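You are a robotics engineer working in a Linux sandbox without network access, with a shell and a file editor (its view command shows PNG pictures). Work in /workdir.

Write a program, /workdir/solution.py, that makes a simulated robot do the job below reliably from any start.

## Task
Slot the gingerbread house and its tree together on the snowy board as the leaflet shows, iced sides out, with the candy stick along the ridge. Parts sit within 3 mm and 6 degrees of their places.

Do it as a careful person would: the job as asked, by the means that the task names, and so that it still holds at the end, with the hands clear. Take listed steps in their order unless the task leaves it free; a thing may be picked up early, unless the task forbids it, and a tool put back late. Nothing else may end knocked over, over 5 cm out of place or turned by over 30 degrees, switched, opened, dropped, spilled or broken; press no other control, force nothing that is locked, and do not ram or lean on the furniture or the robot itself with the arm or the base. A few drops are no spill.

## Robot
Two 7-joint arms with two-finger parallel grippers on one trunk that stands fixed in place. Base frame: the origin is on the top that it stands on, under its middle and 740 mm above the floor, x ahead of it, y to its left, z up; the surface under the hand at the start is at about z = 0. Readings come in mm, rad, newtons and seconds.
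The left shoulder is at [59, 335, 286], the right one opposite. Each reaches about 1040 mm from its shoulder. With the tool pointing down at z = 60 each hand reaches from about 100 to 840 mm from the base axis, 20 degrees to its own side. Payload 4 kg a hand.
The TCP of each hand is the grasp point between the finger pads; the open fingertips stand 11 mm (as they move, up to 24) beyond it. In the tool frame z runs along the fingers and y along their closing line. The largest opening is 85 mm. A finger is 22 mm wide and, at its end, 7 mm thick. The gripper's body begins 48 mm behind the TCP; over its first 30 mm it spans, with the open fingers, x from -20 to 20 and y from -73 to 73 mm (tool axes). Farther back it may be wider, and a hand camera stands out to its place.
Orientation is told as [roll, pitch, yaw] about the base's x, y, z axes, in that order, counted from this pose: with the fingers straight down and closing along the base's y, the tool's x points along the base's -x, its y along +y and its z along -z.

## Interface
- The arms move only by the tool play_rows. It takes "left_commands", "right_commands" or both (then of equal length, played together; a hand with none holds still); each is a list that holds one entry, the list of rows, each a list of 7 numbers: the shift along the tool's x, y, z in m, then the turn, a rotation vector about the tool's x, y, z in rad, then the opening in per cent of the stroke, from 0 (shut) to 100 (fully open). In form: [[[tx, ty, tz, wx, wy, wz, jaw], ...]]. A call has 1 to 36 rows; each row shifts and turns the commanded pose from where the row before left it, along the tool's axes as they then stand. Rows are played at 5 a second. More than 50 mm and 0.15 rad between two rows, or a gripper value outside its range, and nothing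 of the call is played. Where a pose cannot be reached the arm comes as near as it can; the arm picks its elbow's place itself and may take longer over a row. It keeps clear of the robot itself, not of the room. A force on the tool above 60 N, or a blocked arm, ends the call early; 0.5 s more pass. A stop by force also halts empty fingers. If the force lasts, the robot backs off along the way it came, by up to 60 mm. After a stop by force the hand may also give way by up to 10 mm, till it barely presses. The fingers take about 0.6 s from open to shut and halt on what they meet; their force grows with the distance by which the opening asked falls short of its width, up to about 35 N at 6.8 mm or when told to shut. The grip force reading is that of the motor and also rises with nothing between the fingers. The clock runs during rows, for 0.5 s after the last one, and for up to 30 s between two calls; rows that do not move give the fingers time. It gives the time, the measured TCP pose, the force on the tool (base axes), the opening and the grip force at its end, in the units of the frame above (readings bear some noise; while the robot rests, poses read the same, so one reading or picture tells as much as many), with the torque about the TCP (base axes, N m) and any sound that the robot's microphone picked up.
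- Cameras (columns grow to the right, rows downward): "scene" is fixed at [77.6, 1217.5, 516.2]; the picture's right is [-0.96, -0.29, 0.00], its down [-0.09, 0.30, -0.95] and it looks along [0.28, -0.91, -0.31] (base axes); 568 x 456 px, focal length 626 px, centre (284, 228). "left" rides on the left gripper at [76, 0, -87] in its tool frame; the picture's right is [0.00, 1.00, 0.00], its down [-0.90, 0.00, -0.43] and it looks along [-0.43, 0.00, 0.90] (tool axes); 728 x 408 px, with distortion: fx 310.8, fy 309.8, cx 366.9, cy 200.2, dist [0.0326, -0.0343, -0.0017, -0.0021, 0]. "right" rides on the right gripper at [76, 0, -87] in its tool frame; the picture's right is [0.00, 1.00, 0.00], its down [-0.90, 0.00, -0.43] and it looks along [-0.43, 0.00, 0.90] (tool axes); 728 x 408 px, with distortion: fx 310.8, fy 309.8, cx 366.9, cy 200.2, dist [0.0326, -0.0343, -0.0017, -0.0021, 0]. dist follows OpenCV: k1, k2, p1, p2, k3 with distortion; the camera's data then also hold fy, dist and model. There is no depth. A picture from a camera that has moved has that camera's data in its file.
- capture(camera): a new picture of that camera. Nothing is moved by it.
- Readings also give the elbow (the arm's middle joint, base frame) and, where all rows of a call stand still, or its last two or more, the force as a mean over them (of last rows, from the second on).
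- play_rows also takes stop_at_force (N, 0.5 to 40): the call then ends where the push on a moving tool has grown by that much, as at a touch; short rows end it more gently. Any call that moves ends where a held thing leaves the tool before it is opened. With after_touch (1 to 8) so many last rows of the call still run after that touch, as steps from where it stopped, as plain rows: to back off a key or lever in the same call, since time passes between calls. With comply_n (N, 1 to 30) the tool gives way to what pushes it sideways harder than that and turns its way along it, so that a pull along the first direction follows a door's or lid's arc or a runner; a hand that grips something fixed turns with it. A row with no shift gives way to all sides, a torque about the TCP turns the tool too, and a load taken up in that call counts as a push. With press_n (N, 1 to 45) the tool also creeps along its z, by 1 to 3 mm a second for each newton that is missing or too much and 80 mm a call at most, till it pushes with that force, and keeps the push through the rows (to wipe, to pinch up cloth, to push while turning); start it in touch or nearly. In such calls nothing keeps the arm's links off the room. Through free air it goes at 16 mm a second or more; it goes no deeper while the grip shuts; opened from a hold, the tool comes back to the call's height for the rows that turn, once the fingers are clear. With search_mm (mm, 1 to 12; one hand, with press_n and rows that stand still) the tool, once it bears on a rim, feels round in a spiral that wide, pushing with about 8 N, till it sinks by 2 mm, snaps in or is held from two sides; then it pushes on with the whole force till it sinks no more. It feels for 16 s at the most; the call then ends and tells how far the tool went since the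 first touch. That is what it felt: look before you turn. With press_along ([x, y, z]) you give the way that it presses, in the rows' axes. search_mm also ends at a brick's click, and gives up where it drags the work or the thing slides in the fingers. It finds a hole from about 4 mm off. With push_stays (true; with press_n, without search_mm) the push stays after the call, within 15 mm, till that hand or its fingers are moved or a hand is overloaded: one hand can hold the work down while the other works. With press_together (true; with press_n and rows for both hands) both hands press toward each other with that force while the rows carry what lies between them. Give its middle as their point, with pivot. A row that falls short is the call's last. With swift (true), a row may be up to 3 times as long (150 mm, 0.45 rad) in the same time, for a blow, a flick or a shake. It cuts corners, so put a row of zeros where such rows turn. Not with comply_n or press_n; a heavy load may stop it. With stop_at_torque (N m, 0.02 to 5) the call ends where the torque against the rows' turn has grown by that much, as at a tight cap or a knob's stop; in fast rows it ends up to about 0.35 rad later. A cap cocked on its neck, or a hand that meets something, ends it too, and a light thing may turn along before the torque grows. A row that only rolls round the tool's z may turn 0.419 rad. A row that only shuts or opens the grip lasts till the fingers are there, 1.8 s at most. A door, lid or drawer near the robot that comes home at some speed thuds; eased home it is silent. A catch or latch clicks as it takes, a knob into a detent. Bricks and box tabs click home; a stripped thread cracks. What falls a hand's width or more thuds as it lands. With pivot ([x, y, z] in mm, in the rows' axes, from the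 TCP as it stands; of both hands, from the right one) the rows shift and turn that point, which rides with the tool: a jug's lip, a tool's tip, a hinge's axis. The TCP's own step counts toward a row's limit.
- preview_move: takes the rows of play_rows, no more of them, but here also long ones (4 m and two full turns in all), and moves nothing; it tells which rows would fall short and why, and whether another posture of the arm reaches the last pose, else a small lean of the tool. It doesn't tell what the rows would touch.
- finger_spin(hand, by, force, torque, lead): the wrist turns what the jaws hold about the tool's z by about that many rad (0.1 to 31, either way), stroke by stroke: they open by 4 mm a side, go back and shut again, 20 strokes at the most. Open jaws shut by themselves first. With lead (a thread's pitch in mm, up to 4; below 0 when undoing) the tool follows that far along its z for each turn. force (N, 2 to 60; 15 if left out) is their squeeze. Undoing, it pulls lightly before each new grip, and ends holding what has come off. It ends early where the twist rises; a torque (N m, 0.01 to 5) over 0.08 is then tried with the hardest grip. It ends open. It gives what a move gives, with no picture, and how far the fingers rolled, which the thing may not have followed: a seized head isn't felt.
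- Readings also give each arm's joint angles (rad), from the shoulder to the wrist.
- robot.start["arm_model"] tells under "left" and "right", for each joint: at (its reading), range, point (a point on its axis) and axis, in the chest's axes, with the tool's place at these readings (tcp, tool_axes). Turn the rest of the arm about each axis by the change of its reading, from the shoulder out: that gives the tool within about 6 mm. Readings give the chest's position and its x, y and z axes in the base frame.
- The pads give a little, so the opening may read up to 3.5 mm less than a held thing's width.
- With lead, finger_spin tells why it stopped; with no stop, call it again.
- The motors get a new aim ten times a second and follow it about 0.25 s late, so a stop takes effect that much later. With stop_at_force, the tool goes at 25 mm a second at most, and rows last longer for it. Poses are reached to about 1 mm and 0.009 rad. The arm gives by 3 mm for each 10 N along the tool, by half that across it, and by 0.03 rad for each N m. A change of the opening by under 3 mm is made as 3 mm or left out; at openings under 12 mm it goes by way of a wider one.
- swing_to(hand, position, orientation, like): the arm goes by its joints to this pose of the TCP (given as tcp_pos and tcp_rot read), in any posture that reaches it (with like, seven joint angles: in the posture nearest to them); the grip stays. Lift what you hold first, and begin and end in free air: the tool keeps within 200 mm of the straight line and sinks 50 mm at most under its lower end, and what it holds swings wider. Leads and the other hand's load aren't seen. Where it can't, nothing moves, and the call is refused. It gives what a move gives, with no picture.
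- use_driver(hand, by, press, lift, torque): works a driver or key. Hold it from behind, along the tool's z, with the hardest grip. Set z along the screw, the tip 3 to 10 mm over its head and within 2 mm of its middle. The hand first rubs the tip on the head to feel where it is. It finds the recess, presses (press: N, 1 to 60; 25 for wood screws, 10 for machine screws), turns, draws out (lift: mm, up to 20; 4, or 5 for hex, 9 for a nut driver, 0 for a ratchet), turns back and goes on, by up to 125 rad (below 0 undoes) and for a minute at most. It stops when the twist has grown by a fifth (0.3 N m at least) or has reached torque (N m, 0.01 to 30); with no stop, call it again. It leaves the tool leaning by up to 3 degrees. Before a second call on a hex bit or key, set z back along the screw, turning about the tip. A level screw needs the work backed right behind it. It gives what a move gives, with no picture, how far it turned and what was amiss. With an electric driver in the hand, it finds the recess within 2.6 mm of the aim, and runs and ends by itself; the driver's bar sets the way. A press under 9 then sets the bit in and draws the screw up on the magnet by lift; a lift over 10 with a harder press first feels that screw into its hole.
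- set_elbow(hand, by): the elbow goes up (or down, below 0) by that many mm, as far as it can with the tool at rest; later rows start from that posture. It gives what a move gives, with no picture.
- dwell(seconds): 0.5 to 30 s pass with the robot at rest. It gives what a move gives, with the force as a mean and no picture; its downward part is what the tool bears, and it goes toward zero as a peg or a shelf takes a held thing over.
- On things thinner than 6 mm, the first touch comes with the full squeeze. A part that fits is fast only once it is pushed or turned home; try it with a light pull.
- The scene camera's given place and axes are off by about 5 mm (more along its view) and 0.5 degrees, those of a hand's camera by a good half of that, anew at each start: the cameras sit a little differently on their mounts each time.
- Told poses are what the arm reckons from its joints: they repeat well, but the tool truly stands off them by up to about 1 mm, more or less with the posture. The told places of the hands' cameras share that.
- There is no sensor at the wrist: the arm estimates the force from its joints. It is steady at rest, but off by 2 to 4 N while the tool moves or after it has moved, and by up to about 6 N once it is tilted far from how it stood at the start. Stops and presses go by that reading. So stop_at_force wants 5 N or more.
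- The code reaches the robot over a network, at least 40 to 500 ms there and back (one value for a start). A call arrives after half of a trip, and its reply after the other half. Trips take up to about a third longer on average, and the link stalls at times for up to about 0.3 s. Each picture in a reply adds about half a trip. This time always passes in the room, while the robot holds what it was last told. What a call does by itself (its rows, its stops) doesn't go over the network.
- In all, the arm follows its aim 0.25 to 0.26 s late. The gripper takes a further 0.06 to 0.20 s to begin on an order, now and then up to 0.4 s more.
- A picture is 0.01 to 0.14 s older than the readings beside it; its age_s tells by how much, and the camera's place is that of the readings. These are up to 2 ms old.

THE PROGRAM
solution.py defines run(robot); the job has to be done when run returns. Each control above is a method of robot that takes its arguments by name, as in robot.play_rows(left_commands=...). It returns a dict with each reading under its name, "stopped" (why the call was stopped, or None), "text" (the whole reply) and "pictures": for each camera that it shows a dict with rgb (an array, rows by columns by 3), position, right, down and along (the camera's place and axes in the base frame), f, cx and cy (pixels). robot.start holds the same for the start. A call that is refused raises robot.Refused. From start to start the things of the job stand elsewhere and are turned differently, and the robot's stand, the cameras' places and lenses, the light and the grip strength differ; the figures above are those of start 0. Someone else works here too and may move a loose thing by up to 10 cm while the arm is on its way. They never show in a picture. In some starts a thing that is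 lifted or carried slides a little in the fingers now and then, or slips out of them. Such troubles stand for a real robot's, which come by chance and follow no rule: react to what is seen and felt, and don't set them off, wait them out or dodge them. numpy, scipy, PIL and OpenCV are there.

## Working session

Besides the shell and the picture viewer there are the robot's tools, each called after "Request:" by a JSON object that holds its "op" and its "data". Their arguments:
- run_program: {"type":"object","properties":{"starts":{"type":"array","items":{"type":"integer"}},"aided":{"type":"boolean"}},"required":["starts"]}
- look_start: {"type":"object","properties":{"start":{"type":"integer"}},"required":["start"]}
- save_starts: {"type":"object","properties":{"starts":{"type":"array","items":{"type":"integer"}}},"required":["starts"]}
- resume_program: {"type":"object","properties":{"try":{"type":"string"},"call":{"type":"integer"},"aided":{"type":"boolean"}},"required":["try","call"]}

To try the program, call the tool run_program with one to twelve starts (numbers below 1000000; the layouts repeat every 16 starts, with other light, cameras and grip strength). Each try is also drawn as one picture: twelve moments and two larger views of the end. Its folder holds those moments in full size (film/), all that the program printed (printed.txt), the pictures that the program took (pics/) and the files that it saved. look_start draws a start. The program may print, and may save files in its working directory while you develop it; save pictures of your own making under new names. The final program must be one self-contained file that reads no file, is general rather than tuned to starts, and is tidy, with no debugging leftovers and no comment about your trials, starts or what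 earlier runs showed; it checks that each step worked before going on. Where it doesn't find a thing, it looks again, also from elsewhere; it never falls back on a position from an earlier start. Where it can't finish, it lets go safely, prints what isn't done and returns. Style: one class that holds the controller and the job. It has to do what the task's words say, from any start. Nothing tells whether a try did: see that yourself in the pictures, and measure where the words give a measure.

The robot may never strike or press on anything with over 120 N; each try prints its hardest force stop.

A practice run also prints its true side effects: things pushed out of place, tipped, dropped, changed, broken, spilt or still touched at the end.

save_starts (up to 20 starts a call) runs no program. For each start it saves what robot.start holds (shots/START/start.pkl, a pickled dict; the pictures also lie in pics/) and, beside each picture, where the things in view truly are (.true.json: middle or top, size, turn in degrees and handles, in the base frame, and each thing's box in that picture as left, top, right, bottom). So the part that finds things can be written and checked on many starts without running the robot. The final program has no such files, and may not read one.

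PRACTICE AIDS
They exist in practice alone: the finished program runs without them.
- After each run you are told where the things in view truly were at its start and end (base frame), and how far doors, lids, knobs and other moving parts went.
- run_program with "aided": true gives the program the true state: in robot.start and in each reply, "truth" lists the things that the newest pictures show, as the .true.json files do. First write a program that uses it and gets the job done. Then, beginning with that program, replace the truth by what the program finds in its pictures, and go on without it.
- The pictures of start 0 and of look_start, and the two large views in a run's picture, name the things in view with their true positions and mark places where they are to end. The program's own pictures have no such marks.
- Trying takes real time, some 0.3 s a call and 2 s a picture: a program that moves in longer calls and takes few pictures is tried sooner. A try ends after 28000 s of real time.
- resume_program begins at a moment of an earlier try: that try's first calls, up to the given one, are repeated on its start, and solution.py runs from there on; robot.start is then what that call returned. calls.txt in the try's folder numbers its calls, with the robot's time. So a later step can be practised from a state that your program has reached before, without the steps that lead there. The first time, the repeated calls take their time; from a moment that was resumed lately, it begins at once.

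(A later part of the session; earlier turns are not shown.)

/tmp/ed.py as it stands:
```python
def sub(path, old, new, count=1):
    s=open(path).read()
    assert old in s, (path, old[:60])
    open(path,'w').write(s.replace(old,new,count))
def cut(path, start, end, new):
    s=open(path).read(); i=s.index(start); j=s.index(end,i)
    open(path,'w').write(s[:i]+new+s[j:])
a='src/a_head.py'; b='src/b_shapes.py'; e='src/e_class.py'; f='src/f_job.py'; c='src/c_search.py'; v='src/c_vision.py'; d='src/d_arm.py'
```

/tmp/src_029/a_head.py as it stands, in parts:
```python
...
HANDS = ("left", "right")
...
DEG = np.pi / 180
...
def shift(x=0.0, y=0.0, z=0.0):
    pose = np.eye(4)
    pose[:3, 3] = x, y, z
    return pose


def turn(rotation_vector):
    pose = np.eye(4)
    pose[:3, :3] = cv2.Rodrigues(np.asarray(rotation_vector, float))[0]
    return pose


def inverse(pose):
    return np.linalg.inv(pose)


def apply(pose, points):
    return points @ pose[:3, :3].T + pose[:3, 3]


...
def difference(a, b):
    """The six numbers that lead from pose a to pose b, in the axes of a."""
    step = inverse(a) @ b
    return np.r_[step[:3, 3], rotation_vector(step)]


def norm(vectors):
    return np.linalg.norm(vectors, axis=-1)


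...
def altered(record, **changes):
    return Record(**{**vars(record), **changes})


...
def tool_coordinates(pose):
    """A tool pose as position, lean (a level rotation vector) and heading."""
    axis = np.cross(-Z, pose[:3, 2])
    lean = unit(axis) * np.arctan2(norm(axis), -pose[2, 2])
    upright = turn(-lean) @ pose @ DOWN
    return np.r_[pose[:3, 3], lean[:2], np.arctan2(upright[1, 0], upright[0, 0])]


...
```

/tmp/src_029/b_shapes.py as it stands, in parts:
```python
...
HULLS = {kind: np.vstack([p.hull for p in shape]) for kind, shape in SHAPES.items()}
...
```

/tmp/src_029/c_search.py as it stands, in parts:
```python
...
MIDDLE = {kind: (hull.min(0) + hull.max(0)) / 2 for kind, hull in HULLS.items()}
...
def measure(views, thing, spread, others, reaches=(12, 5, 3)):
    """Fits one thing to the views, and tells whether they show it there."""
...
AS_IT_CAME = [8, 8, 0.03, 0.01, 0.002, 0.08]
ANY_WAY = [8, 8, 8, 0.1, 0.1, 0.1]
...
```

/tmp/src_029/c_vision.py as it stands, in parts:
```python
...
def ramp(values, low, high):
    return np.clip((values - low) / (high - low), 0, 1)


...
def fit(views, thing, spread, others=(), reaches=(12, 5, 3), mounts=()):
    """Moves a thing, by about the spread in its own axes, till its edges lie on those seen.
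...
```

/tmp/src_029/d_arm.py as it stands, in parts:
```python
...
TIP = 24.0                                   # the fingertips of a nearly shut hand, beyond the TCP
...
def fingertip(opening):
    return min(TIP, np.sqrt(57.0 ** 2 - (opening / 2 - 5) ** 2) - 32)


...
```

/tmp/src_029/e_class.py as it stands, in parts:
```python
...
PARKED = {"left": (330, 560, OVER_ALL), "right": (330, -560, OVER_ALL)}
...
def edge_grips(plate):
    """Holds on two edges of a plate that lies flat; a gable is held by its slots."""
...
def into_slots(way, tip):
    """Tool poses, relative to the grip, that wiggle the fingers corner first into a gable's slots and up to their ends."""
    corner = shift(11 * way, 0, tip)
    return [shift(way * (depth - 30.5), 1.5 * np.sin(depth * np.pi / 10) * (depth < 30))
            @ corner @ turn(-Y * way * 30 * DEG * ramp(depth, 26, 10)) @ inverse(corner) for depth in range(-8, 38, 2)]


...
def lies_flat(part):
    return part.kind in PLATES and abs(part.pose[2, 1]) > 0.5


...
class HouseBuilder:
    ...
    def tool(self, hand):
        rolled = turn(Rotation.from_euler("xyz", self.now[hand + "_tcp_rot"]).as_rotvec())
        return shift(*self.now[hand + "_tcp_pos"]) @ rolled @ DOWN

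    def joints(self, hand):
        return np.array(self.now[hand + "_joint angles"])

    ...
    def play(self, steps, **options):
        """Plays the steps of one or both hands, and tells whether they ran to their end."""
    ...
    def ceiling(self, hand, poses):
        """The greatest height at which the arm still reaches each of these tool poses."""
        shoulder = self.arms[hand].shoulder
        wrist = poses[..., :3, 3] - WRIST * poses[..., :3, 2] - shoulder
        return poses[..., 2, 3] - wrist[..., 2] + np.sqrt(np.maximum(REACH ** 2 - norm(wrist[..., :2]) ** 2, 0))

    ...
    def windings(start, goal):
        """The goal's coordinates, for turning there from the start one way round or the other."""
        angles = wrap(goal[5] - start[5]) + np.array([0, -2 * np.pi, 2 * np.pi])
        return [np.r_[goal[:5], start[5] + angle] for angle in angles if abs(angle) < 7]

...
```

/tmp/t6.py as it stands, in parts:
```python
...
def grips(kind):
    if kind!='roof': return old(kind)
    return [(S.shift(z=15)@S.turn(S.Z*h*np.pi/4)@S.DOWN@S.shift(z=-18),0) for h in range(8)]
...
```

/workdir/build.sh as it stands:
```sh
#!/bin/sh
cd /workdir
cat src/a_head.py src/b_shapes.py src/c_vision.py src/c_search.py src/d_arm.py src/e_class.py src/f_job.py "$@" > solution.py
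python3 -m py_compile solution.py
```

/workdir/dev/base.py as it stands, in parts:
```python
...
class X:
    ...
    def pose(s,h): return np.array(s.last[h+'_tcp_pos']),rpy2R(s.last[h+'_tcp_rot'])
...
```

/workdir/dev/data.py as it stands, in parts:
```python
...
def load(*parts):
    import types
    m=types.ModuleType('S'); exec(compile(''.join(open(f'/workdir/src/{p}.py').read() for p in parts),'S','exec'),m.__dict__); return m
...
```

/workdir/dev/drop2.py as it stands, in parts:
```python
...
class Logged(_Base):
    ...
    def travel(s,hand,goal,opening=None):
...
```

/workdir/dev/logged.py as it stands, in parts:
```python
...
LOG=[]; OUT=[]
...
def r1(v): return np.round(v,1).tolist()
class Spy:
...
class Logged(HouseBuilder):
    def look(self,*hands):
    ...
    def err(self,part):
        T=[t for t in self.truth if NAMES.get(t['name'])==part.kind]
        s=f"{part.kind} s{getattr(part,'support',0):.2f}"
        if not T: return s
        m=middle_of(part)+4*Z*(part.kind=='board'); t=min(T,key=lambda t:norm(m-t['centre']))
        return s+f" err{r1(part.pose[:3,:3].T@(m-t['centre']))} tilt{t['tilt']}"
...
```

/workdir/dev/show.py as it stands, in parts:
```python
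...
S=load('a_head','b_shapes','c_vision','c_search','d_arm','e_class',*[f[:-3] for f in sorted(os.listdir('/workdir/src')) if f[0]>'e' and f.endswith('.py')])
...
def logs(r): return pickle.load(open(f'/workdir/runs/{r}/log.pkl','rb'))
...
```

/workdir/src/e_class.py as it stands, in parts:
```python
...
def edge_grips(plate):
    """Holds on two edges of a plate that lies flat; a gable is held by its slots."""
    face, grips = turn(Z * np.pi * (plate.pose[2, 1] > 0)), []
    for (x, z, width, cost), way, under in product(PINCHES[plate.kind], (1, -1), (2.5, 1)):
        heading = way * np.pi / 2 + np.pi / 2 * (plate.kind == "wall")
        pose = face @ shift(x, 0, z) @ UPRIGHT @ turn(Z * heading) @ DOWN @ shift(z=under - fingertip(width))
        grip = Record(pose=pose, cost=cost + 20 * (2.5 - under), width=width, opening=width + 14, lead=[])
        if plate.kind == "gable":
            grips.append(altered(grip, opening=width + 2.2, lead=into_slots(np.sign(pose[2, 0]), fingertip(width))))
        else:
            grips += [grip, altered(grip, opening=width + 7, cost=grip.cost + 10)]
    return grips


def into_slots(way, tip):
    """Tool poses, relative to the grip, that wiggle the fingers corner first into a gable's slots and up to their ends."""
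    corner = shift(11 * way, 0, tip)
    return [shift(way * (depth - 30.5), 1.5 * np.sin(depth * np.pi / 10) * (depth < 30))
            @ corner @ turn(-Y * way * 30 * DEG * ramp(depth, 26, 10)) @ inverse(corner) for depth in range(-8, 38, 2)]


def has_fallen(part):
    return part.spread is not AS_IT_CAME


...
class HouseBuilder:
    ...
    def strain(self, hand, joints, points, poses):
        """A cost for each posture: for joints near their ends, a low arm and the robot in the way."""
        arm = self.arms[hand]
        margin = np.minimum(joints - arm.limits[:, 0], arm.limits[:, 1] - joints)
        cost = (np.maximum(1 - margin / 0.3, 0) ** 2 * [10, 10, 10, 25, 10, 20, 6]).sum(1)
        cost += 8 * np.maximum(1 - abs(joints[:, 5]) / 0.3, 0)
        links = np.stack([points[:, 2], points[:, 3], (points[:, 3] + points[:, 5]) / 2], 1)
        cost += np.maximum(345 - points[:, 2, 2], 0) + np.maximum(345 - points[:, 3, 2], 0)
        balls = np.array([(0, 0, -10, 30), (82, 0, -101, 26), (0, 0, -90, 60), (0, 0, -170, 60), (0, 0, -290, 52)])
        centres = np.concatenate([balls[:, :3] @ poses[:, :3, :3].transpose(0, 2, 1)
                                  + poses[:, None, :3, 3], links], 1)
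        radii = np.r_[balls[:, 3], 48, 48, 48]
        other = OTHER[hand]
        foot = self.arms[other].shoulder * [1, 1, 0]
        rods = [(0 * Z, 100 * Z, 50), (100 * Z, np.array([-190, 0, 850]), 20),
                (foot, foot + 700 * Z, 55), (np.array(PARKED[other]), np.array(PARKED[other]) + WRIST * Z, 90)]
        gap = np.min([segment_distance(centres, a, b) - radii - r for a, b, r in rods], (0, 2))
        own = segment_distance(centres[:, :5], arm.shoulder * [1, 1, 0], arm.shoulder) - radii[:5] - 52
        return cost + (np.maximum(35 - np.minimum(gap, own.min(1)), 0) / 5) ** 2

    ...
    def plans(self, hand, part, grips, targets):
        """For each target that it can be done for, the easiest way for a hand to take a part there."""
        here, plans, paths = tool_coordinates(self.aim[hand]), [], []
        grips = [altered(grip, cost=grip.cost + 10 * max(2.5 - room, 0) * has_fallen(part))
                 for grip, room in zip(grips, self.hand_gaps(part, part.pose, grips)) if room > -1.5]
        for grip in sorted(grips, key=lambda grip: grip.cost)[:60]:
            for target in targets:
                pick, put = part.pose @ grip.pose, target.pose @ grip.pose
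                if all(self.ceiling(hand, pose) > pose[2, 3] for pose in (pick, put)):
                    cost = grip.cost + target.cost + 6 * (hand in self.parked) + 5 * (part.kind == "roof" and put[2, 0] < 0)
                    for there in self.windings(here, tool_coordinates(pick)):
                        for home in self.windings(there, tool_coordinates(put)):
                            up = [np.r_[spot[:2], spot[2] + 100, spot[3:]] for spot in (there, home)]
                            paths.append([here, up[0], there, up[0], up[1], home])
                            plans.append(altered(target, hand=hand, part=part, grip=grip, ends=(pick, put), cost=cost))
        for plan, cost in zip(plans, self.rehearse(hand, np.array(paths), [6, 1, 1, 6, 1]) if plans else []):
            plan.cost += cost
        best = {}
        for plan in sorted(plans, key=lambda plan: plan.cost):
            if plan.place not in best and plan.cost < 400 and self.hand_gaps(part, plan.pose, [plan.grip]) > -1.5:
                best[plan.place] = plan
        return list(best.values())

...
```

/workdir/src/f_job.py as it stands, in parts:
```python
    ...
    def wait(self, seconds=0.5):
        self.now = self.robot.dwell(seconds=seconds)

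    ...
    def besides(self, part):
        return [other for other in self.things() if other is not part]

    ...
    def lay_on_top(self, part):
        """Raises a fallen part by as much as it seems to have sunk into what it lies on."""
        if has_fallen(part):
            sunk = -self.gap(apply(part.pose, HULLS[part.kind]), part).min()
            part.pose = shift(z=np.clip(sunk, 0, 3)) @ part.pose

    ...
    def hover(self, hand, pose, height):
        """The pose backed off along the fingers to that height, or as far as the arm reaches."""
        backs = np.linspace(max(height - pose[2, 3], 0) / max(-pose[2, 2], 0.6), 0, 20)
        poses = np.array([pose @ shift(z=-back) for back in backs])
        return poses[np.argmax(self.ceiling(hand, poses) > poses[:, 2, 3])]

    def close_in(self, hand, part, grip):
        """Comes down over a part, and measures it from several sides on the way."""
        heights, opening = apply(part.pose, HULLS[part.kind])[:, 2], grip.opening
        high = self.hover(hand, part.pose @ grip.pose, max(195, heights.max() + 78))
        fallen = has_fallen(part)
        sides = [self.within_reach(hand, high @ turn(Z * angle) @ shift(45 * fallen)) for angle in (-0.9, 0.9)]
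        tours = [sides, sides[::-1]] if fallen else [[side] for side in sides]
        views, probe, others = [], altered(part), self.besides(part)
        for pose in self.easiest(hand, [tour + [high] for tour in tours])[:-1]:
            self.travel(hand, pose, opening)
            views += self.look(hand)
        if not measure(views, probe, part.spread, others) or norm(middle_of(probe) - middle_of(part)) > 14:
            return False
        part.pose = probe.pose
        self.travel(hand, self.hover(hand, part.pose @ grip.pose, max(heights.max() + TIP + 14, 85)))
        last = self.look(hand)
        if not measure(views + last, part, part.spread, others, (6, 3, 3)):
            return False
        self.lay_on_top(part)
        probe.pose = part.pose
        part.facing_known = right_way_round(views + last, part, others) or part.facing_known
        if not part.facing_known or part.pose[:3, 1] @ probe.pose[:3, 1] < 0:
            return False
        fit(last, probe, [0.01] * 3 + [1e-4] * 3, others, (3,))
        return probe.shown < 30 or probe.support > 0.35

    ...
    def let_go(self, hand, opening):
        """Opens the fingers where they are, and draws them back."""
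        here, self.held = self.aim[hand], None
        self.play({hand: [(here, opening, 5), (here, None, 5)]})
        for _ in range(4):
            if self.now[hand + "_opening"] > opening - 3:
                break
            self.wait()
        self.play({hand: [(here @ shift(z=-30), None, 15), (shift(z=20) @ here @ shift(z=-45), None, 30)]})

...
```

View /tmp/v.png

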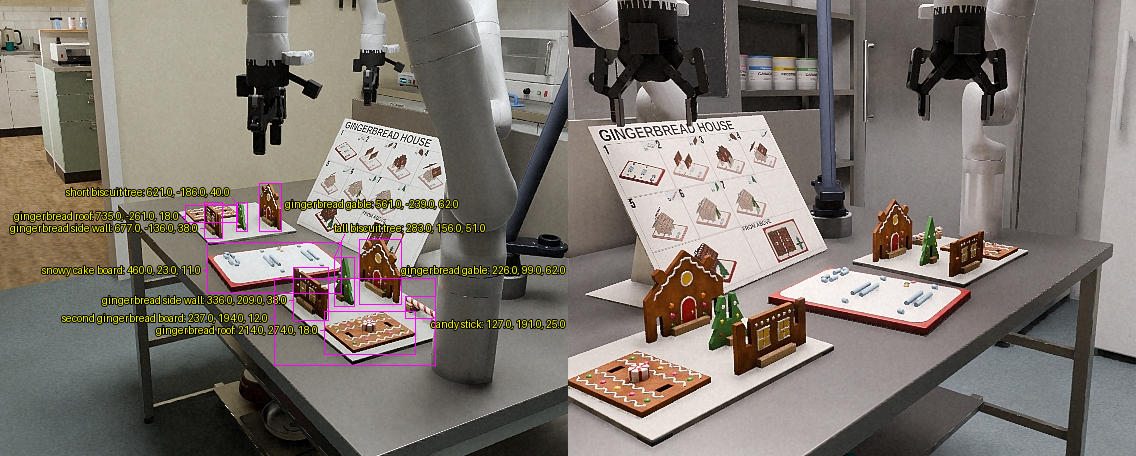

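```bash
cd /workdir && ls shots | tr '\n' ' ' | cut -c1-200; python3 - <<'E'
import sys; sys.path.insert(0,'dev')
from show import *
for r,c in [('030_start8',291),('030_start11',239),('030_start13',206),('030_start10',217),('030_start10',326)]:
    l=[l for l in logs(r) if l['call']==c][0]
    g=[t for t in l['things'] if t['kind']=='gable' and abs(t['pose'][2,1])>.5][0]
    print(r,c,l['hand'],S.apply(g['pose'],S.MIDDLE['gable']),g['pose'][:3,2],l['opening'])
E
python3 dev/show.py -m 030_start8 291 030_start11 239
```

```text
0 1 10 1000 1001 1002 1003 1004 1005 1006 1007 1008 1009 1010 1011 1012 1013 1014 1015 1016 1017 1018 1019 1020 1021 1022 1023 1024 1025 1026 1027 1028 1029 1030 1031 1032 1033 1034 1035 1036 1037 103
030_start8 291 right [235.79  14.87  10.6 ] [-0.79  0.62 -0.01] 84.9
030_start11 239 right [580.52 -93.87  15.  ] [0.64 0.77 0.  ] 85.0
030_start13 206 right [507.52 -67.83  18.08] [0.16 0.98 0.13] 85.1
030_start10 217 right [236.96  80.05  21.93] [-0.4   0.92 -0.  ] 85.1
030_start10 326 right [293.82 -16.26   3.08] [ 0.57  0.82 -0.01] 85.1
```

View /tmp/v.png

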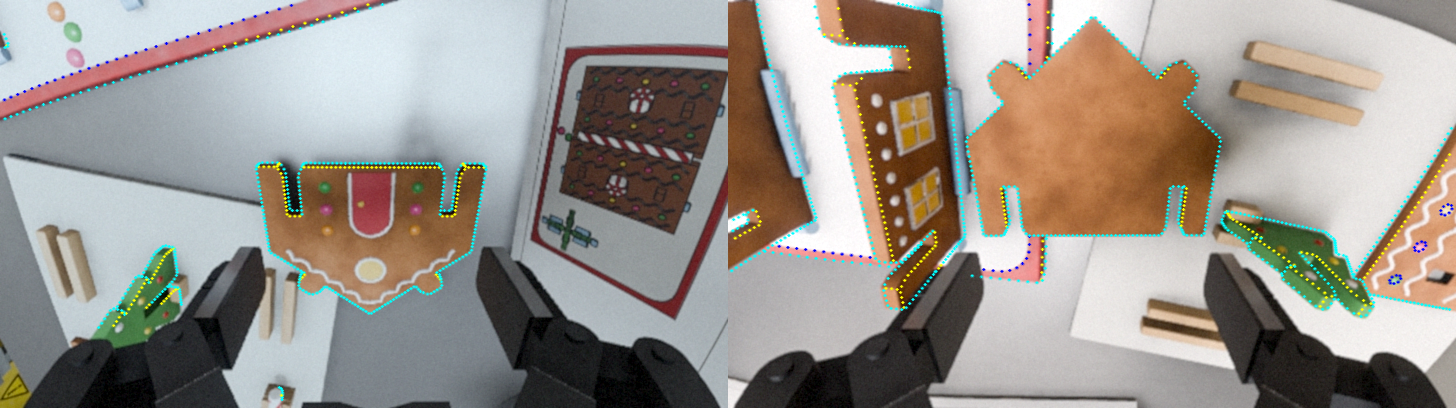

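```bash
cd /workdir && cat > dev/resume.py <<'E'

# ---- development only: rebuilds the program's state at a logged moment
def revive(robot,run,call,n):
    L=pickle.load(open(f'/workdir/runs/{run}/log.pkl','rb')); l=[l for l in L if l['call']<=call][-1]
    spy=Spy(robot); spy.start=pickle.load(open(f'/workdir/shots/{n}/start.pkl','rb')); b=Logged(spy)
    b.wait(); b.aim={h:b.tool(h) for h in HANDS}; b.jaw={h:min(100,b.now[h+'_opening']/.85) for h in HANDS}
    for q in L:
        if q['call']<=call: b.mounts[q['hand']]=q['mount']
    b.calibrated=set(HANDS); b.parked={h for h in HANDS if norm(b.aim[h][:3,3]-PARKED[h])<30}
    T=[Record(**t) for t in l['things']]
    for t in T:
        if t.kind!='board' and list(t.spread)==list(AS_IT_CAME): t.spread=AS_IT_CAME
    b.board=[t for t in T if t.kind=='board'][0]; b.parts=[t for t in T if t.kind!='board']
    for t in [q for q in L if len(q['things'])==10][0]['things']:
        if t['kind']!='board' and not any(p.spread is AS_IT_CAME and norm((p.pose-t['pose'])[:3,3])<20 for p in b.parts): b.stands[t['kind']].append(t['pose'])
    return b
E
cat > dev/exp6.py <<'E'

def lead_of(way,tip,tilt,wig):
    corner = shift(11 * way, 0, tip)
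    return [shift(way * (depth - 30.5), wig * np.sin(depth * np.pi / 10) * (depth < 30))
            @ corner @ turn(-Y * way * tilt * DEG * ramp(depth, 26, 10)) @ inverse(corner) for depth in range(-8, 34, 2)]
def run(robot):
    b=revive(robot,'030_start8',291,8); hand='right'
    try:
        part=[p for p in b.parts if p.kind=='gable' and lies_flat(p)][0]; first=part.pose
        grip=min(edge_grips(part),key=lambda g:norm(difference(part.pose@g.pose,b.aim[hand])[3:])+g.cost)
        for opening,tilt,wig in TRIALS:
            b.travel(hand,b.hover(hand,part.pose@grip.pose,110)@turn(Z*.5),70); v=b.look(hand)
            b.travel(hand,b.hover(hand,part.pose@grip.pose,85),opening); v+=b.look(hand)
            measure(v,part,ANY_WAY,b.besides(part)); b.lay_on_top(part); o0=b.now[hand+'_opening']; e0=b.err(part)
            path=[part.pose@grip.pose@l for l in lead_of(np.sign(grip.pose[2,0]),fingertip(81.4),tilt,wig)]
            ok=b.play({hand:[(shift(z=20)@path[0],None,10)]+[(p,None,3) for p in path]},stop_at_force=8)
            v=b.look(hand); tries=[altered(part,pose=part.pose@shift(z=s)) for s in (0,6,12,18,24,30)]
            for t in tries: fit(v,t,[2,.3,4,.01,.05,.01],[])
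            t=max(tries,key=lambda t:t.support); moved=difference(part.pose,t.pose)*[1,1,1,57,57,57]; o1=b.now[hand+'_opening']; e1=b.err(t)
            here=b.aim[hand]; b.play({hand:[(here,85,5),(here,None,5),(here,80.5,5),(here,None,5),(here,None,5)]}); b.wait()
            f=b.now[hand+'_grip_force']; o2=b.now[hand+'_opening']
            part.pose=t.pose; part.in_hand=part.as_taken=inverse(b.tool(hand))@t.pose
            b.play({hand:[(shift(z=12)@here,None,6)]}); b.wait(1.5); v=b.look(hand); q=altered(part,pose=b.tool(hand)@part.in_hand); fit(v,q,[1,3,2,.1,.02,.02],[])
            print(f'o{opening} t{tilt} w{wig}: {ok} read {o0} {o1} {e0[6:]} | moved {r1(moved)} {e1[6:]} | {f}N {o2} | lifted {b.err(q)[6:]} sag{difference(b.tool(hand)@part.in_hand,q.pose)[3]*57:.0f}')
            if q.support>.5: b.play({hand:[(shift(z=12)@first@inverse(part.in_hand),None,6),(first@inverse(part.in_hand),None,4)]},stop_at_force=6); part.pose=first
            else: b.play({hand:[(here,None,6)]})
            b.let_go(hand,83.6)
    except Exception: print(traceback.format_exc()[-900:])
    finally: pickle.dump(LOG,open('log.pkl','wb')); open('trace.txt','w').write('\n'.join(OUT)+'\n')
TRIALS=[(83.0,0,1.5),(82.4,0,1.5),(83.6,0,1.5),(83.0,0,0),(82.4,0,0),(83.6,0,0),(83.0,15,1.5),(82.4,15,1.0),(84.2,0,1.5),(81.8,0,1.0)]
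E
./build.sh dev/logged.py dev/resume.py dev/exp6.py
```

```text
(no output)
```

Request:
{"op": "resume_program", "data": {"try": "030_start8", "call": 291, "aided": true}}

```text
start 8: the program ran to its end; ended at 696 s after 181 calls; force stops 0; side effects: none; picture: runs/031_start8/film.png
truly, at the start (base frame, mm): snowy cake board middle [468.0, 3.0, 11.0], turned -114.0 degrees; gingerbread side wall middle [668.0, -124.0, 38.0], turned 135.0 degrees; gingerbread gable middle [559.0, -233.0, 62.0], turned 135.0 degrees; gingerbread roof middle [764.0, -228.0, 18.0], turned 111.0 degrees; short biscuit tree middle [615.0, -177.0, 40.0], turned 135.0 degrees; gingerbread side wall middle [346.0, 203.0, 38.0], turned 133.0 degrees; gingerbread gable middle [233.0, 97.0, 62.0], turned 133.0 degrees; gingerbread roof middle [227.0, 272.0, 18.0], turned 133.0 degrees; tall biscuit tree middle [291.0, 152.0, 51.0], turned 133.0 degrees; candy stick middle [137.0, 192.0, 25.0], turned -138.0 degrees; gingerbread leaflet middle [263.0, -227.0, 133.0], turned 146.0 degrees; second gingerbread board middle [247.0, 192.0, 12.0], turned 133.0 degrees; first gingerbread board middle [654.0, -223.0, 10.0], turned 135.0 degrees
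truly, at the end (base frame, mm): snowy cake board middle [468.0, 3.0, 11.0], turned -114.0 degrees; gingerbread side wall middle [463.0, -6.0, 44.0], turned -24.0 degrees; gingerbread gable middle [559.0, -233.0, 62.0], turned 135.0 degrees; gingerbread roof middle [764.0, -228.0, 18.0], turned 111.0 degrees; short biscuit tree middle [615.0, -177.0, 40.0], turned 135.0 degrees; gingerbread side wall middle [501.0, 76.0, 44.0], turned 155.0 degrees; gingerbread gable middle [258.0, -2.0, 10.0], turned 36.0 degrees; gingerbread roof middle [226.0, 272.0, 18.0], turned 133.0 degrees; tall biscuit tree middle [291.0, 152.0, 51.0], turned 133.0 degrees; candy stick middle [137.0, 193.0, 25.0], turned -137.0 degrees; gingerbread leaflet middle [263.0, -227.0, 133.0], turned 146.0 degrees; second gingerbread board middle [246.0, 193.0, 12.0], turned 133.0 degrees; first gingerbread board middle [654.0, -223.0, 10.0], turned 135.0 degrees
o83.0 t0 w1.5: True read 82.8 82.8 s0.93 err[2.0, -0.6, 0.4] tilt91 | moved [-0.3, -0.2, 4.5, 0.3, -0.0, 0.3] s0.73 err[1.7, -1.0, -0.1] tilt91 | 0.0N 82.8 | lifted s0.41 err[1.7, -8.8, -0.1] tilt91 sag2
o82.4 t0 w1.5: True read 82.5 82.5 s0.94 err[1.9, -0.7, -0.3] tilt91 | moved [-0.1, -0.1, 7.1, 0.2, 0.1, 0.2] s0.82 err[1.1, -1.0, -0.2] tilt91 | 1.1N 81.2 | lifted s0.83 err[2.1, -0.6, 0.4] tilt98 sag-7
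o83.6 t0 w1.5: True read 83.7 83.7 s0.94 err[1.6, -0.5, -0.2] tilt91 | moved [0.7, -0.2, 3.2, 0.2, -1.1, 0.0] s0.77 err[1.5, -0.8, -0.6] tilt91 | 1.0N 81.2 | lifted s0.86 err[2.0, -0.6, 0.5] tilt92 sag-1
o83.0 t0 w0: True read 83.1 83.1 s0.94 err[2.1, -0.5, -0.3] tilt90 | moved [-0.2, -0.2, 1.3, 0.1, 0.1, 0.2] s0.80 err[1.8, -0.8, -0.3] tilt90 | 0.0N 83.1 | lifted s0.47 err[2.0, -9.7, 0.2] tilt90 sag3
o82.4 t0 w0: True read 82.8 82.8 s0.93 err[1.4, -0.7, 0.4] tilt90 | moved [-0.1, -0.7, 2.4, -0.7, 0.2, 0.1] s0.81 err[1.1, -0.7, -0.0] tilt91 | 0.1N 82.8 | lifted s0.45 err[1.2, -9.8, 0.1] tilt91 sag2
o83.6 t0 w0: True read 84.3 84.0 s0.93 err[1.9, -0.3, -0.5] tilt91 | moved [0.4, -0.2, 15.6, -0.0, -0.7, 0.3] s0.78 err[1.3, -0.3, 0.0] tilt91 | 2.4N 80.9 | lifted s0.82 err[1.8, 0.4, 1.3] tilt96 sag-4
o83.0 t15 w1.5: True read 82.8 82.8 s0.94 err[2.2, -0.6, 0.1] tilt91 | moved [0.1, -0.2, 4.2, 0.3, 0.1, 0.1] s0.77 err[2.0, -1.1, 0.2] tilt91 | 0.0N 82.8 | lifted s0.42 err[1.7, -9.1, -0.1] tilt91 sag1
o82.4 t15 w1.0: True read 82.8 82.8 s0.93 err[1.9, -0.5, -0.1] tilt91 | moved [-0.4, -0.2, 2.6, 0.2, 0.3, 0.2] s0.78 err[1.4, -0.8, -0.3] tilt91 | 0.1N 82.8 | lifted s0.43 err[1.3, -8.8, -0.1] tilt91 sag2
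o84.2 t0 w1.5: True read 84.9 84.9 s0.95 err[1.4, -0.3, -0.1] tilt91 | moved [0.2, -0.3, 4.9, 0.3, -3.0, 0.0] s0.77 err[1.6, -0.5, -0.7] tilt91 | 2.4N 81.5 | lifted s0.85 err[1.4, 0.3, 1.3] tilt96 sag-5
o81.8 t0 w1.0: False read 82.2 82.5 s0.09 err[0.6, -3.2, 44.3] tilt85 | moved [-1.9, 0.1, 11.1, -0.1, -0.6, 0.2] s0.24 err[-2.9, -3.0, 40.7] tilt83 | 0.3N 81.2 | lifted s0.18 err[-3.6, -6.6, 39.5] tilt83 sag-12
```

```bash
cd /workdir && python3 - <<'E'
exec(open('/tmp/ed.py').read())
sub(e,"""            grips.append(altered(grip, opening=width + 2.2, lead=into_slots(np.sign(pose[2, 0]), fingertip(width))))
""","""            grips += [altered(grip, opening=width + 1.9, cost=grip.cost + lean / 2,
                              lead=into_slots(np.sign(pose[2, 0]), fingertip(width), lean * DEG)) for lean in (0, 25)]
""")
cut(e,"def into_slots(","def has_fallen",'''def into_slots(way, tip, lean):
    """Tool poses, relative to the grip, that wiggle the fingers into a gable's slots and up to their ends.

    They begin with this lean, corner first, so as to need less room before the gable's foot.
    """
    corner = shift(11 * way, 0, tip)
    return [shift(way * (depth - 30.5), np.sin(depth * np.pi / 10) * (depth < 30))
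            @ corner @ turn(-Y * way * lean * ramp(depth, 26, 10)) @ inverse(corner) for depth in range(-8, 36, 2)]


''')
sub(e,"""        cost += 8 * np.maximum(1 - abs(joints[:, 5]) / 0.3, 0)
""","""        cost += 8 * np.maximum(1 - abs(joints[:, 5]) / 0.3, 0) + 3000 * np.maximum(-margin[:, 3], 0)
""")
sub(e,"""        cost += np.maximum(345 - points[:, 2, 2], 0) + np.maximum(345 - points[:, 3, 2], 0)
""","""        cost += np.maximum([345, 345, 300] - points[:, [2, 3, 5], 2], 0).sum(1)
""")
sub(e,"""                if all(self.ceiling(hand, pose) > pose[2, 3] for pose in (pick, put)):
""","""                entry = pick @ grip.lead[0] if grip.lead else shift(z=100) @ pick
                if all(self.ceiling(hand, pose) > pose[2, 3] for pose in [pick, put] + [entry] * bool(grip.lead)):
""")
sub(e,"""                            paths.append([here, up[0], there, up[0], up[1], home])
""","""                            paths.append([here, self.windings(there, tool_coordinates(entry))[0], there, *up, home])
""")
sub(f,"""            self.travel(hand, pose, opening)
            views += self.look(hand)
        if not measure(views, probe""","""            self.travel(hand, pose, min(grip.opening, 70))       # the jaws would leave out a small last change
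            views += self.look(hand)
        if not measure(views, probe""")
sub(f,"heights, opening = apply(part.pose, HULLS[part.kind])[:, 2], grip.opening","heights = apply(part.pose, HULLS[part.kind])[:, 2]")
sub(f,"max(heights.max() + TIP + 14, 85)))","max(heights.max() + TIP + 14, 85)), grip.opening)")
sub(f,"""        here, self.held = self.aim[hand], None
        self.play({hand: [(here, opening, 5), (here, None, 5)]})
        for _ in range(4):
            if self.now[hand + "_opening"] > opening - 3:
""","""        here, self.held, shut = self.aim[hand], None, self.now[hand + "_opening"]
        opening = max(opening, shut + 3.1)
        self.play({hand: [(here, opening, 5), (here, None, 5)]})
        for _ in range(4):
            if self.now[hand + "_opening"] > max(opening - 3, shut + 1.5):
""")
E
cat dev/fake.py | head -70; python3 dev/fake.py 2 0 5 2>&1 | tail -12 | cut -c1-250
```

```text
# kinematic stand-in for the robot: checks plans offline (truth only)
import sys,pickle,json,numpy as np
sys.path.insert(0,'/workdir/dev')
from data import *
import os
S=load('a_head','b_shapes','c_vision','c_search','d_arm','e_class',*[f[:-3] for f in sorted(os.listdir('/workdir/src')) if f[0]>'e' and f.endswith('.py')])
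class Fake:
    Refused=ValueError
    def __init__(s,n):
        s.start,s.truth=shots(n); s.now=dict(s.start); s.arms={h:S.make_arm(s.start,h) for h in S.HANDS}
        s.q={h:np.array(s.start[h+'_joint angles']) for h in S.HANDS}; s.cmd={h:S.forward(s.arms[h],s.q[h][None])[0][0] for h in S.HANDS}
        s.worst={}; s.tag=''; s.b=None
        t=([t for t in s.truth if 'leaflet' in t['name']]+[dict(centre=[250,-210,0],yaw=136,size=[420,193,265])])[0]; s.leaf=S.shift(*t['centre'][:2])@S.turn(S.Z*t['yaw']*S.DEG); w,d,h=t['size']
        bd=[t for t in s.truth if 'snowy' in t['name']][0]; g=np.sign(S.apply(S.inverse(s.leaf),np.array(bd['centre']))[1])
        o=[(g*d/2,0),(-g*d/2,h),(-g*d/2,0)]; o=o if g>0 else o[::-1]
        s.lshape=[S.prism(o,w,S.turn(S.Z*np.pi/2)@S.UPRIGHT,spacing=200)]
    def low(s,key,v,info=''):
        if v<s.worst.get(key,(1e9,))[0]: s.worst[key]=(round(float(v),2),s.tag,info)
    def rep(s):
        s.now=dict(s.now); s.now['text']=''
        for h in S.HANDS:
            T=S.forward(s.arms[h],s.q[h][None])[0][0]
            s.now[h+'_tcp_pos']=T[:3,3].round(1).tolist(); s.now[h+'_tcp_rot']=S.Rotation.from_matrix((T@S.DOWN)[:3,:3]).as_euler('xyz').tolist(); s.now[h+'_joint angles']=s.q[h].tolist()
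        return s.now
    def play_rows(s,**kw):
        for h in S.HANDS:
            if h+'_commands' in kw:
                rows=kw[h+'_commands'][0]; assert len(rows)<=36
                for r in rows:
                    assert S.norm(np.array(r[:3]))<=0.05 and S.norm(np.array(r[3:6]))<=0.15,r
                    s.cmd[h]=s.cmd[h]@S.offset(np.array(r[:6])*np.repeat([1000,1],3))
                    q,m,p=S.follow(s.arms[h],s.q[h][None],s.cmd[h][None],5); s.q[h]=q[0]
                    mm=np.minimum(q[0]-s.arms[h].limits[:,0],s.arms[h].limits[:,1]-q[0])
                    s.low('joint',mm.min(),f'{h[0]}{mm.argmin()+1}'); s.low('miss',-m[0])
                    B=S.hand_balls(r[6]*.85); c=S.apply(s.cmd[h],B[:,:3]); rad=B[:,3]
                    links=np.array([p[0,3]*(1-k)+p[0,5]*k for k in np.linspace(0,1,6)]); c=np.vstack([c,links]); rad=np.r_[rad,[50]*6]
                    if s.b.held and h==s.b.busy: e=S.apply(s.cmd[h]@s.b.held.in_hand,S.HULLS[s.b.held.kind]); c=np.vstack([c,e]); rad=np.r_[rad,np.zeros(len(e))]
                    s.low('leaf',(S.distance_to(s.lshape,s.leaf,c)-rad).min())
                s.now[h+'_opening']=rows[-1][6]*.85+.7; s.now[h+'_grip_force']=3*(rows[-1][6]<26)
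        s.now['t']+=len(rows)*.2+.7; return s.rep()
    def swing_to(s,hand,position,orientation,like):
        s.cmd[hand]=S.shift(*position)@S.turn(S.Rotation.from_euler('xyz',orientation).as_rotvec())@S.DOWN
        s.q[hand]=S.follow(s.arms[hand],np.array([like]),s.cmd[hand][None],9)[0][0]; return s.rep()
    def dwell(s,seconds): s.now['t']+=seconds+.2; return s.rep()
def sees(views,thing,*a,**k): thing.support=1; thing.shown=99; return True
S.read_ends=S.right_way_round=lambda *a:True; S.measure=sees; S.fit=sees
class B(S.HouseBuilder):
    busy=None; notes=None
    def look(s,*hands): s.wait(); s.robot.now['t']+=.3; return [None]
    def follow_board(s,*a,**k): return True
    def take_stock(s,views,thorough=False):
        if s.board is None:
            T=true_things(S,s.robot.truth)
            for t in T: t.place=None; t.facing_known=True; t.hemmed_in=False; t.spread=S.AS_IT_CAME
            s.board=[t for t in T if t.kind=='board'][0]; s.parts=[t for t in T if t.kind!='board']
        return len(views)>=s.stations
    def next_plan(s):
        p=super().next_plan()
        if p: s.busy=p.hand; s.notes.append(f"{p.hand[0]}{p.cost:.0f}/{np.degrees(np.hypot(*S.tool_coordinates(p.grip.pose)[3:5])):.0f}"); s.robot.tag=p.part.kind
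        return p
if __name__=='__main__':
    import io,contextlib
    for n in map(int,sys.argv[2:]):
        f=Fake(n); b=f.b=B(f); b.notes=[]; b.stations=int(sys.argv[1]); o=io.StringIO()
        with contextlib.redirect_stdout(o): b.build()
        print(n,'t',round(f.now['t']),f.worst,' '.join(b.notes),o.getvalue().strip()[:60].replace('The house and its tree are built.',''))
0 t 311 {'joint': (0.15, 'wall', 'r7'), 'miss': (-0.0, 'tall tree', ''), 'leaf': (69.06, 'tall tree', '')} r4/0 r7/0 r5/0 r5/0 r15/18 r22/28 r78/20 r4/0 r5/0 
5 t 325 {'joint': (0.1, 'candy', 'l4'), 'miss': (-0.0, 'tall tree', ''), 'leaf': (62.75, 'gable', '')} r4/0 r7/0 r5/0 r7/0 r11/18 l12/0 l30/0 l4/0 l5/0 
```

```bash
cd /workdir && nproc; (for n in 0 1 2 3 4 5 6 7 8 9 10 11 12 13 14 15; do echo $n; done) | OMP_NUM_THREADS=1 xargs -P 4 -I{} python3 dev/fake.py 2 {} 2>&1 | sort -n | sed "s/'miss': ([^)]*), //" | cut -c1-200
```

```text
2
0 t 311 {'joint': (0.15, 'wall', 'r7'), 'leaf': (69.06, 'tall tree', '')} r4/0 r7/0 r5/0 r5/0 r15/18 r22/28 r78/20 r4/0 r5/0 
1 t 303 {'joint': (0.18, 'roof', 'r6'), 'leaf': (71.42, 'tall tree', '')} r3/0 r7/0 r4/0 r5/0 r14/18 r18/18 r17/0 r3/0 r4/0 
2 t 305 {'joint': (0.19, 'wall', 'l7'), 'leaf': (70.35, 'tall tree', '')} r4/0 r8/0 r4/0 r7/0 r4/0 r5/0 r15/0 r4/0 r3/0 
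3 t 304 {'joint': (0.17, 'roof', 'l4'), 'leaf': (69.11, 'tall tree', '')} l4/0 l7/0 l5/0 l5/0 l10/0 l18/28 l15/0 l4/0 l5/0 
4 t 301 {'joint': (0.2, 'roof', 'r4'), 'leaf': (69.29, 'tall tree', '')} r4/0 r8/0 r5/0 r5/0 r15/18 r21/28 r14/0 r4/0 r5/0 
5 t 325 {'joint': (0.1, 'candy', 'l4'), 'leaf': (62.75, 'gable', '')} r4/0 r7/0 r5/0 r7/0 r11/18 l12/0 l30/0 l4/0 l5/0 
6 t 304 {'joint': (0.22, 'wall', 'l7'), 'leaf': (70.16, 'tall tree', '')} r5/0 r5/0 r4/0 r8/0 r5/0 r10/18 r79/20 r4/0 r3/0 
7 t 301 {'joint': (0.21, 'wall', 'l7'), 'leaf': (70.26, 'tall tree', '')} r5/0 r5/0 r3/0 r7/0 r5/0 r10/18 r15/0 r4/0 r3/0 
8 t 304 {'joint': (0.11, 'roof', 'r6'), 'leaf': (69.49, 'gable', '')} r4/0 r6/0 r5/0 r4/0 r6/0 r21/28 r80/20 r4/0 r4/0 
9 t 307 {'joint': (0.08, 'tall tree', 'r6'), 'leaf': (69.43, 'tall tree', '')} r4/0 r5/0 r3/0 r8/0 r7/0 r9/0 r15/0 r5/0 r2/0 
10 t 304 {'joint': (0.06, 'tall tree', 'r7'), 'leaf': (63.59, 'gable', '')} r4/0 r4/0 r3/0 r8/0 r4/0 r5/0 r15/0 r4/0 r3/0 
11 t 302 {'joint': (0.22, 'wall', 'l7'), 'leaf': (70.14, 'tall tree', '')} r4/0 r5/0 r4/0 r7/0 r6/0 r5/0 r79/20 r4/0 r3/0 
12 t 306 {'joint': (0.22, 'wall', 'l7'), 'leaf': (71.78, 'tall tree', '')} r4/0 r7/0 r5/0 r5/0 r14/18 r21/28 r17/0 r4/0 r5/0 
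13 t 307 {'joint': (0.13, 'roof', 'r6'), 'leaf': (59.07, 'gable', '')} r4/0 r7/0 r5/0 r5/0 r11/0 r26/28 r14/0 r4/0 r5/0 
14 t 303 {'joint': (0.03, 'tall tree', 'r7'), 'leaf': (55.7, 'gable', '')} r4/0 r4/0 r3/0 r8/0 r4/0 r5/0 r15/0 r4/0 r2/0 
15 t 298 {'joint': (-0.02, 'tall tree', 'r7'), 'leaf': (65.54, 'gable', '')} r5/0 r4/0 r3/0 r7/0 r4/0 r6/0 r16/0 r4/0 r3/0 
```

```bash
cd /workdir && ./build.sh dev/logged.py dev/drop2.py && tail -1 solution.py
```

```text
DROP_KINDS=['gable','gable']; SKIP=['roof','candy','short tree','tall tree']; SEED=1
```

Request:
{"op": "run_program", "data": {"starts": [8,9,11,12,14], "aided": true}}

```text
start 8: the program ran to its end; ended at 794 s after 577 calls; force stops 0; side effects: none; picture: runs/032_start8/film.png
truly, at the start (base frame, mm): snowy cake board middle [468.0, 3.0, 11.0], turned -114.0 degrees; gingerbread side wall middle [668.0, -124.0, 38.0], turned 135.0 degrees; gingerbread gable middle [559.0, -233.0, 62.0], turned 135.0 degrees; gingerbread roof middle [764.0, -228.0, 18.0], turned 111.0 degrees; short biscuit tree middle [615.0, -177.0, 40.0], turned 135.0 degrees; gingerbread side wall middle [346.0, 203.0, 38.0], turned 133.0 degrees; gingerbread gable middle [233.0, 97.0, 62.0], turned 133.0 degrees; gingerbread roof middle [227.0, 272.0, 18.0], turned 133.0 degrees; tall biscuit tree middle [291.0, 152.0, 51.0], turned 133.0 degrees; candy stick middle [137.0, 192.0, 25.0], turned -138.0 degrees; gingerbread leaflet middle [263.0, -227.0, 133.0], turned 146.0 degrees; second gingerbread board middle [247.0, 192.0, 12.0], turned 133.0 degrees; first gingerbread board middle [654.0, -223.0, 10.0], turned 135.0 degrees
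truly, at the end (base frame, mm): snowy cake board middle [470.0, 3.0, 11.0], turned -114.0 degrees; gingerbread side wall middle [465.0, -8.0, 44.0], turned -25.0 degrees; gingerbread gable middle [558.0, -234.0, 62.0], turned 135.0 degrees; gingerbread roof middle [764.0, -228.0, 18.0], turned 111.0 degrees; short biscuit tree middle [615.0, -177.0, 40.0], turned 135.0 degrees; gingerbread side wall middle [517.0, 104.0, 20.0], turned 159.0 degrees; gingerbread gable middle [445.0, 46.0, 76.0], turned -115.0 degrees; gingerbread roof middle [227.0, 272.0, 18.0], turned 133.0 degrees; tall biscuit tree middle [291.0, 152.0, 51.0], turned 133.0 degrees; candy stick middle [137.0, 192.0, 25.0], turned -137.0 degrees; gingerbread leaflet middle [263.0, -227.0, 133.0], turned 146.0 degrees
Not in place: gable, gable, roof, roof, candy, short tree, tall tree
| gable: shove@89/43 shove@101/45 relay@113/75 fetch@216/7 fetch@260/8 fetch@304/7 fetch@348/7 fetch@449/7 fetch@512/7

start 9: the program ran to its end; ended at 399 s after 247 calls; force stops 0; side effects: none; picture: runs/032_start9/film.png
truly, at the start (base frame, mm): snowy cake board middle [484.0, -46.0, 11.0], turned 135.0 degrees; gingerbread side wall middle [702.0, -166.0, 38.0], turned 130.0 degrees; gingerbread gable middle [584.0, -266.0, 62.0], turned 130.0 degrees; gingerbread roof middle [756.0, -293.0, 18.0], turned 130.0 degrees; short biscuit tree middle [645.0, -214.0, 40.0], turned 130.0 degrees; gingerbread side wall middle [377.0, 186.0, 38.0], turned 138.0 degrees; gingerbread gable middle [272.0, 72.0, 62.0], turned 138.0 degrees; gingerbread roof middle [215.0, 240.0, 18.0], turned 41.0 degrees; tall biscuit tree middle [326.0, 131.0, 51.0], turned 138.0 degrees; candy stick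 middle [169.0, 159.0, 25.0], turned -132.0 degrees; gingerbread leaflet middle [279.0, -220.0, 133.0], turned 134.0 degrees; second gingerbread board middle [279.0, 168.0, 12.0], turned 138.0 degrees; first gingerbread board middle [680.0, -264.0, 10.0], turned 130.0 degrees
truly, at the end (base frame, mm): snowy cake board middle [484.0, -46.0, 11.0], turned 135.0 degrees; gingerbread side wall middle [541.0, -103.0, 44.0], turned 45.0 degrees; gingerbread gable middle [837.0, -325.0, 13.0], turned -139.0 degrees; gingerbread roof middle [763.0, -279.0, 18.0], turned 137.0 degrees; short biscuit tree middle [645.0, -214.0, 40.0], turned 130.0 degrees; gingerbread side wall middle [478.0, -39.0, 44.0], turned -135.0 degrees; gingerbread gable middle [538.0, -43.0, 68.0], turned 135.0 degrees; gingerbread roof middle [215.0, 240.0, 18.0], turned 41.0 degrees; tall biscuit tree middle [326.0, 131.0, 51.0], turned 138.0 degrees; candy stick middle [169.0, 159.0, 25.0], turned -130.0 degrees; gingerbread leaflet middle [279.0, -220.0, 133.0], turned 134.0 degrees
Not in place: gable, roof, roof, candy, short tree, tall tree
| gable: fetch@91/14 OK shove@121/115 shove@133/72 shove@145/73 shove@157/74 shove@169/80 | gable: fetch@202/0 OK

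start 11: the program ran to its end; ended at 475 s after 260 calls; force stops 0; side effects: none; picture: runs/032_start11/film.png
truly, at the start (base frame, mm): snowy cake board middle [465.0, 10.0, 11.0], turned 135.0 degrees; gingerbread side wall middle [673.0, -133.0, 38.0], turned 128.0 degrees; gingerbread gable middle [551.0, -229.0, 62.0], turned 128.0 degrees; gingerbread roof middle [723.0, -262.0, 18.0], turned 128.0 degrees; short biscuit tree middle [614.0, -180.0, 40.0], turned 128.0 degrees; gingerbread side wall middle [336.0, 209.0, 38.0], turned 135.0 degrees; gingerbread gable middle [226.0, 99.0, 62.0], turned 135.0 degrees; gingerbread roof middle [214.0, 274.0, 18.0], turned 135.0 degrees; tall biscuit tree middle [283.0, 156.0, 51.0], turned 135.0 degrees; candy stick middle [127.0, 191.0, 25.0], turned -136.0 degrees; gingerbread leaflet middle [240.0, -242.0, 133.0], turned 144.0 degrees; second gingerbread board middle [237.0, 194.0, 12.0], turned 135.0 degrees; first gingerbread board middle [647.0, -230.0, 10.0], turned 128.0 degrees
truly, at the end (base frame, mm): snowy cake board middle [465.0, 10.0, 11.0], turned 135.0 degrees; gingerbread side wall middle [522.0, -46.0, 44.0], turned 45.0 degrees; gingerbread gable middle [518.0, 15.0, 68.0], turned 135.0 degrees; gingerbread roof middle [723.0, -262.0, 18.0], turned 128.0 degrees; short biscuit tree middle [640.0, -212.0, 40.0], turned 129.0 degrees; gingerbread side wall middle [458.0, 18.0, 44.0], turned -135.0 degrees; gingerbread gable middle [462.0, -42.0, 68.0], turned -45.0 degrees; gingerbread roof middle [214.0, 274.0, 18.0], turned 135.0 degrees; tall biscuit tree middle [260.0, 171.0, 51.0], turned 135.0 degrees; candy stick middle [127.0, 191.0, 25.0], turned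 -133.0 degrees; gingerbread leaflet middle [234.0, -237.0, 133.0], turned 144.0 degrees
Not in place: roof, roof, candy, short tree, tall tree
| gable: relay@91/90 OK | gable: relay@190/87 OK

start 12: the program ran to its end; ended at 444 s after 263 calls; force stops 0; side effects: none; picture: runs/032_start12/film.png
truly, at the start (base frame, mm): snowy cake board middle [486.0, 23.0, 11.0], turned 31.0 degrees; gingerbread side wall middle [677.0, -135.0, 38.0], turned 130.0 degrees; gingerbread gable middle [558.0, -234.0, 62.0], turned 130.0 degrees; gingerbread roof middle [678.0, -313.0, 18.0], turned -52.0 degrees; short biscuit tree middle [619.0, -183.0, 40.0], turned 130.0 degrees; gingerbread side wall middle [351.0, 200.0, 38.0], turned 134.0 degrees; gingerbread gable middle [239.0, 92.0, 62.0], turned 134.0 degrees; gingerbread roof middle [230.0, 267.0, 18.0], turned 134.0 degrees; tall biscuit tree middle [297.0, 148.0, 51.0], turned 134.0 degrees; candy stick middle [142.0, 186.0, 25.0], turned -137.0 degrees; gingerbread leaflet middle [223.0, -209.0, 133.0], turned 136.0 degrees; first gingerbread board middle [654.0, -232.0, 10.0], turned 130.0 degrees; second gingerbread board middle [252.0, 188.0, 12.0], turned 134.0 degrees
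truly, at the end (base frame, mm): snowy cake board middle [486.0, 23.0, 11.0], turned 31.0 degrees; gingerbread side wall middle [417.0, -18.0, 44.0], turned -59.0 degrees; gingerbread gable middle [476.0, -30.0, 68.0], turned 31.0 degrees; gingerbread roof middle [678.0, -314.0, 18.0], turned -52.0 degrees; short biscuit tree middle [619.0, -185.0, 40.0], turned 130.0 degrees; gingerbread side wall middle [495.0, 28.0, 44.0], turned 121.0 degrees; gingerbread gable middle [435.0, 39.0, 68.0], turned -149.0 degrees; gingerbread roof middle [230.0, 267.0, 18.0], turned 134.0 degrees; tall biscuit tree middle [294.0, 210.0, 12.0], turned -179.0 degrees; candy stick middle [142.0, 186.0, 25.0], turned -133.0 degrees
Not in place: roof, roof, candy, short tree, tall tree
| gable: relay@87/87 OK | gable: shove@173/84 shove@185/84 relay@197/82 OK

start 14: the program ran to its end; ended at 1002 s after 622 calls; force stops 0; side effects: none; picture: runs/032_start14/film.png
truly, at the start (base frame, mm): snowy cake board middle [423.0, -31.0, 11.0], turned 130.0 degrees; gingerbread side wall middle [666.0, -135.0, 38.0], turned 135.0 degrees; gingerbread gable middle [556.0, -245.0, 62.0], turned 135.0 degrees; gingerbread roof middle [731.0, -257.0, 18.0], turned 135.0 degrees; short biscuit tree middle [613.0, -188.0, 40.0], turned 135.0 degrees; gingerbread side wall middle [336.0, 209.0, 38.0], turned 135.0 degrees; gingerbread gable middle [226.0, 99.0, 62.0], turned 135.0 degrees; gingerbread roof middle [214.0, 274.0, 18.0], turned 135.0 degrees; tall biscuit tree middle [283.0, 156.0, 51.0], turned 135.0 degrees; candy stick middle [127.0, 191.0, 25.0], turned -136.0 degrees; gingerbread leaflet middle [257.0, -180.0, 133.0], turned 134.0 degrees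; first gingerbread board middle [652.0, -234.0, 10.0], turned 135.0 degrees; second gingerbread board middle [237.0, 194.0, 12.0], turned 135.0 degrees
truly, at the end (base frame, mm): snowy cake board middle [424.0, -31.0, 11.0], turned 130.0 degrees; gingerbread side wall middle [417.0, -23.0, 44.0], turned -140.0 degrees; gingerbread gable middle [416.0, -83.0, 68.0], turned -50.0 degrees; gingerbread roof middle [731.0, -257.0, 18.0], turned 135.0 degrees; short biscuit tree middle [613.0, -188.0, 40.0], turned 135.0 degrees; gingerbread side wall middle [475.0, -91.0, 44.0], turned 40.0 degrees; gingerbread gable middle [477.0, -32.0, 68.0], turned 131.0 degrees; gingerbread roof middle [211.0, 276.0, 18.0], turned 132.0 degrees; tall biscuit tree middle [224.0, 164.0, 12.0], turned 157.0 degrees; candy stick middle [127.0, 191.0, 25.0], turned -133.0 degrees
Not in place: roof, roof, candy, short tree, tall tree
| gable: relay@89/78 fetch@167/6 fetch@215/8 store shove@266/86 fetch@307/9 fetch@369/8 store relay@413/98 OK shove@487/125 fetch@515/2 OK | gable: fetch@575/4 OK
```

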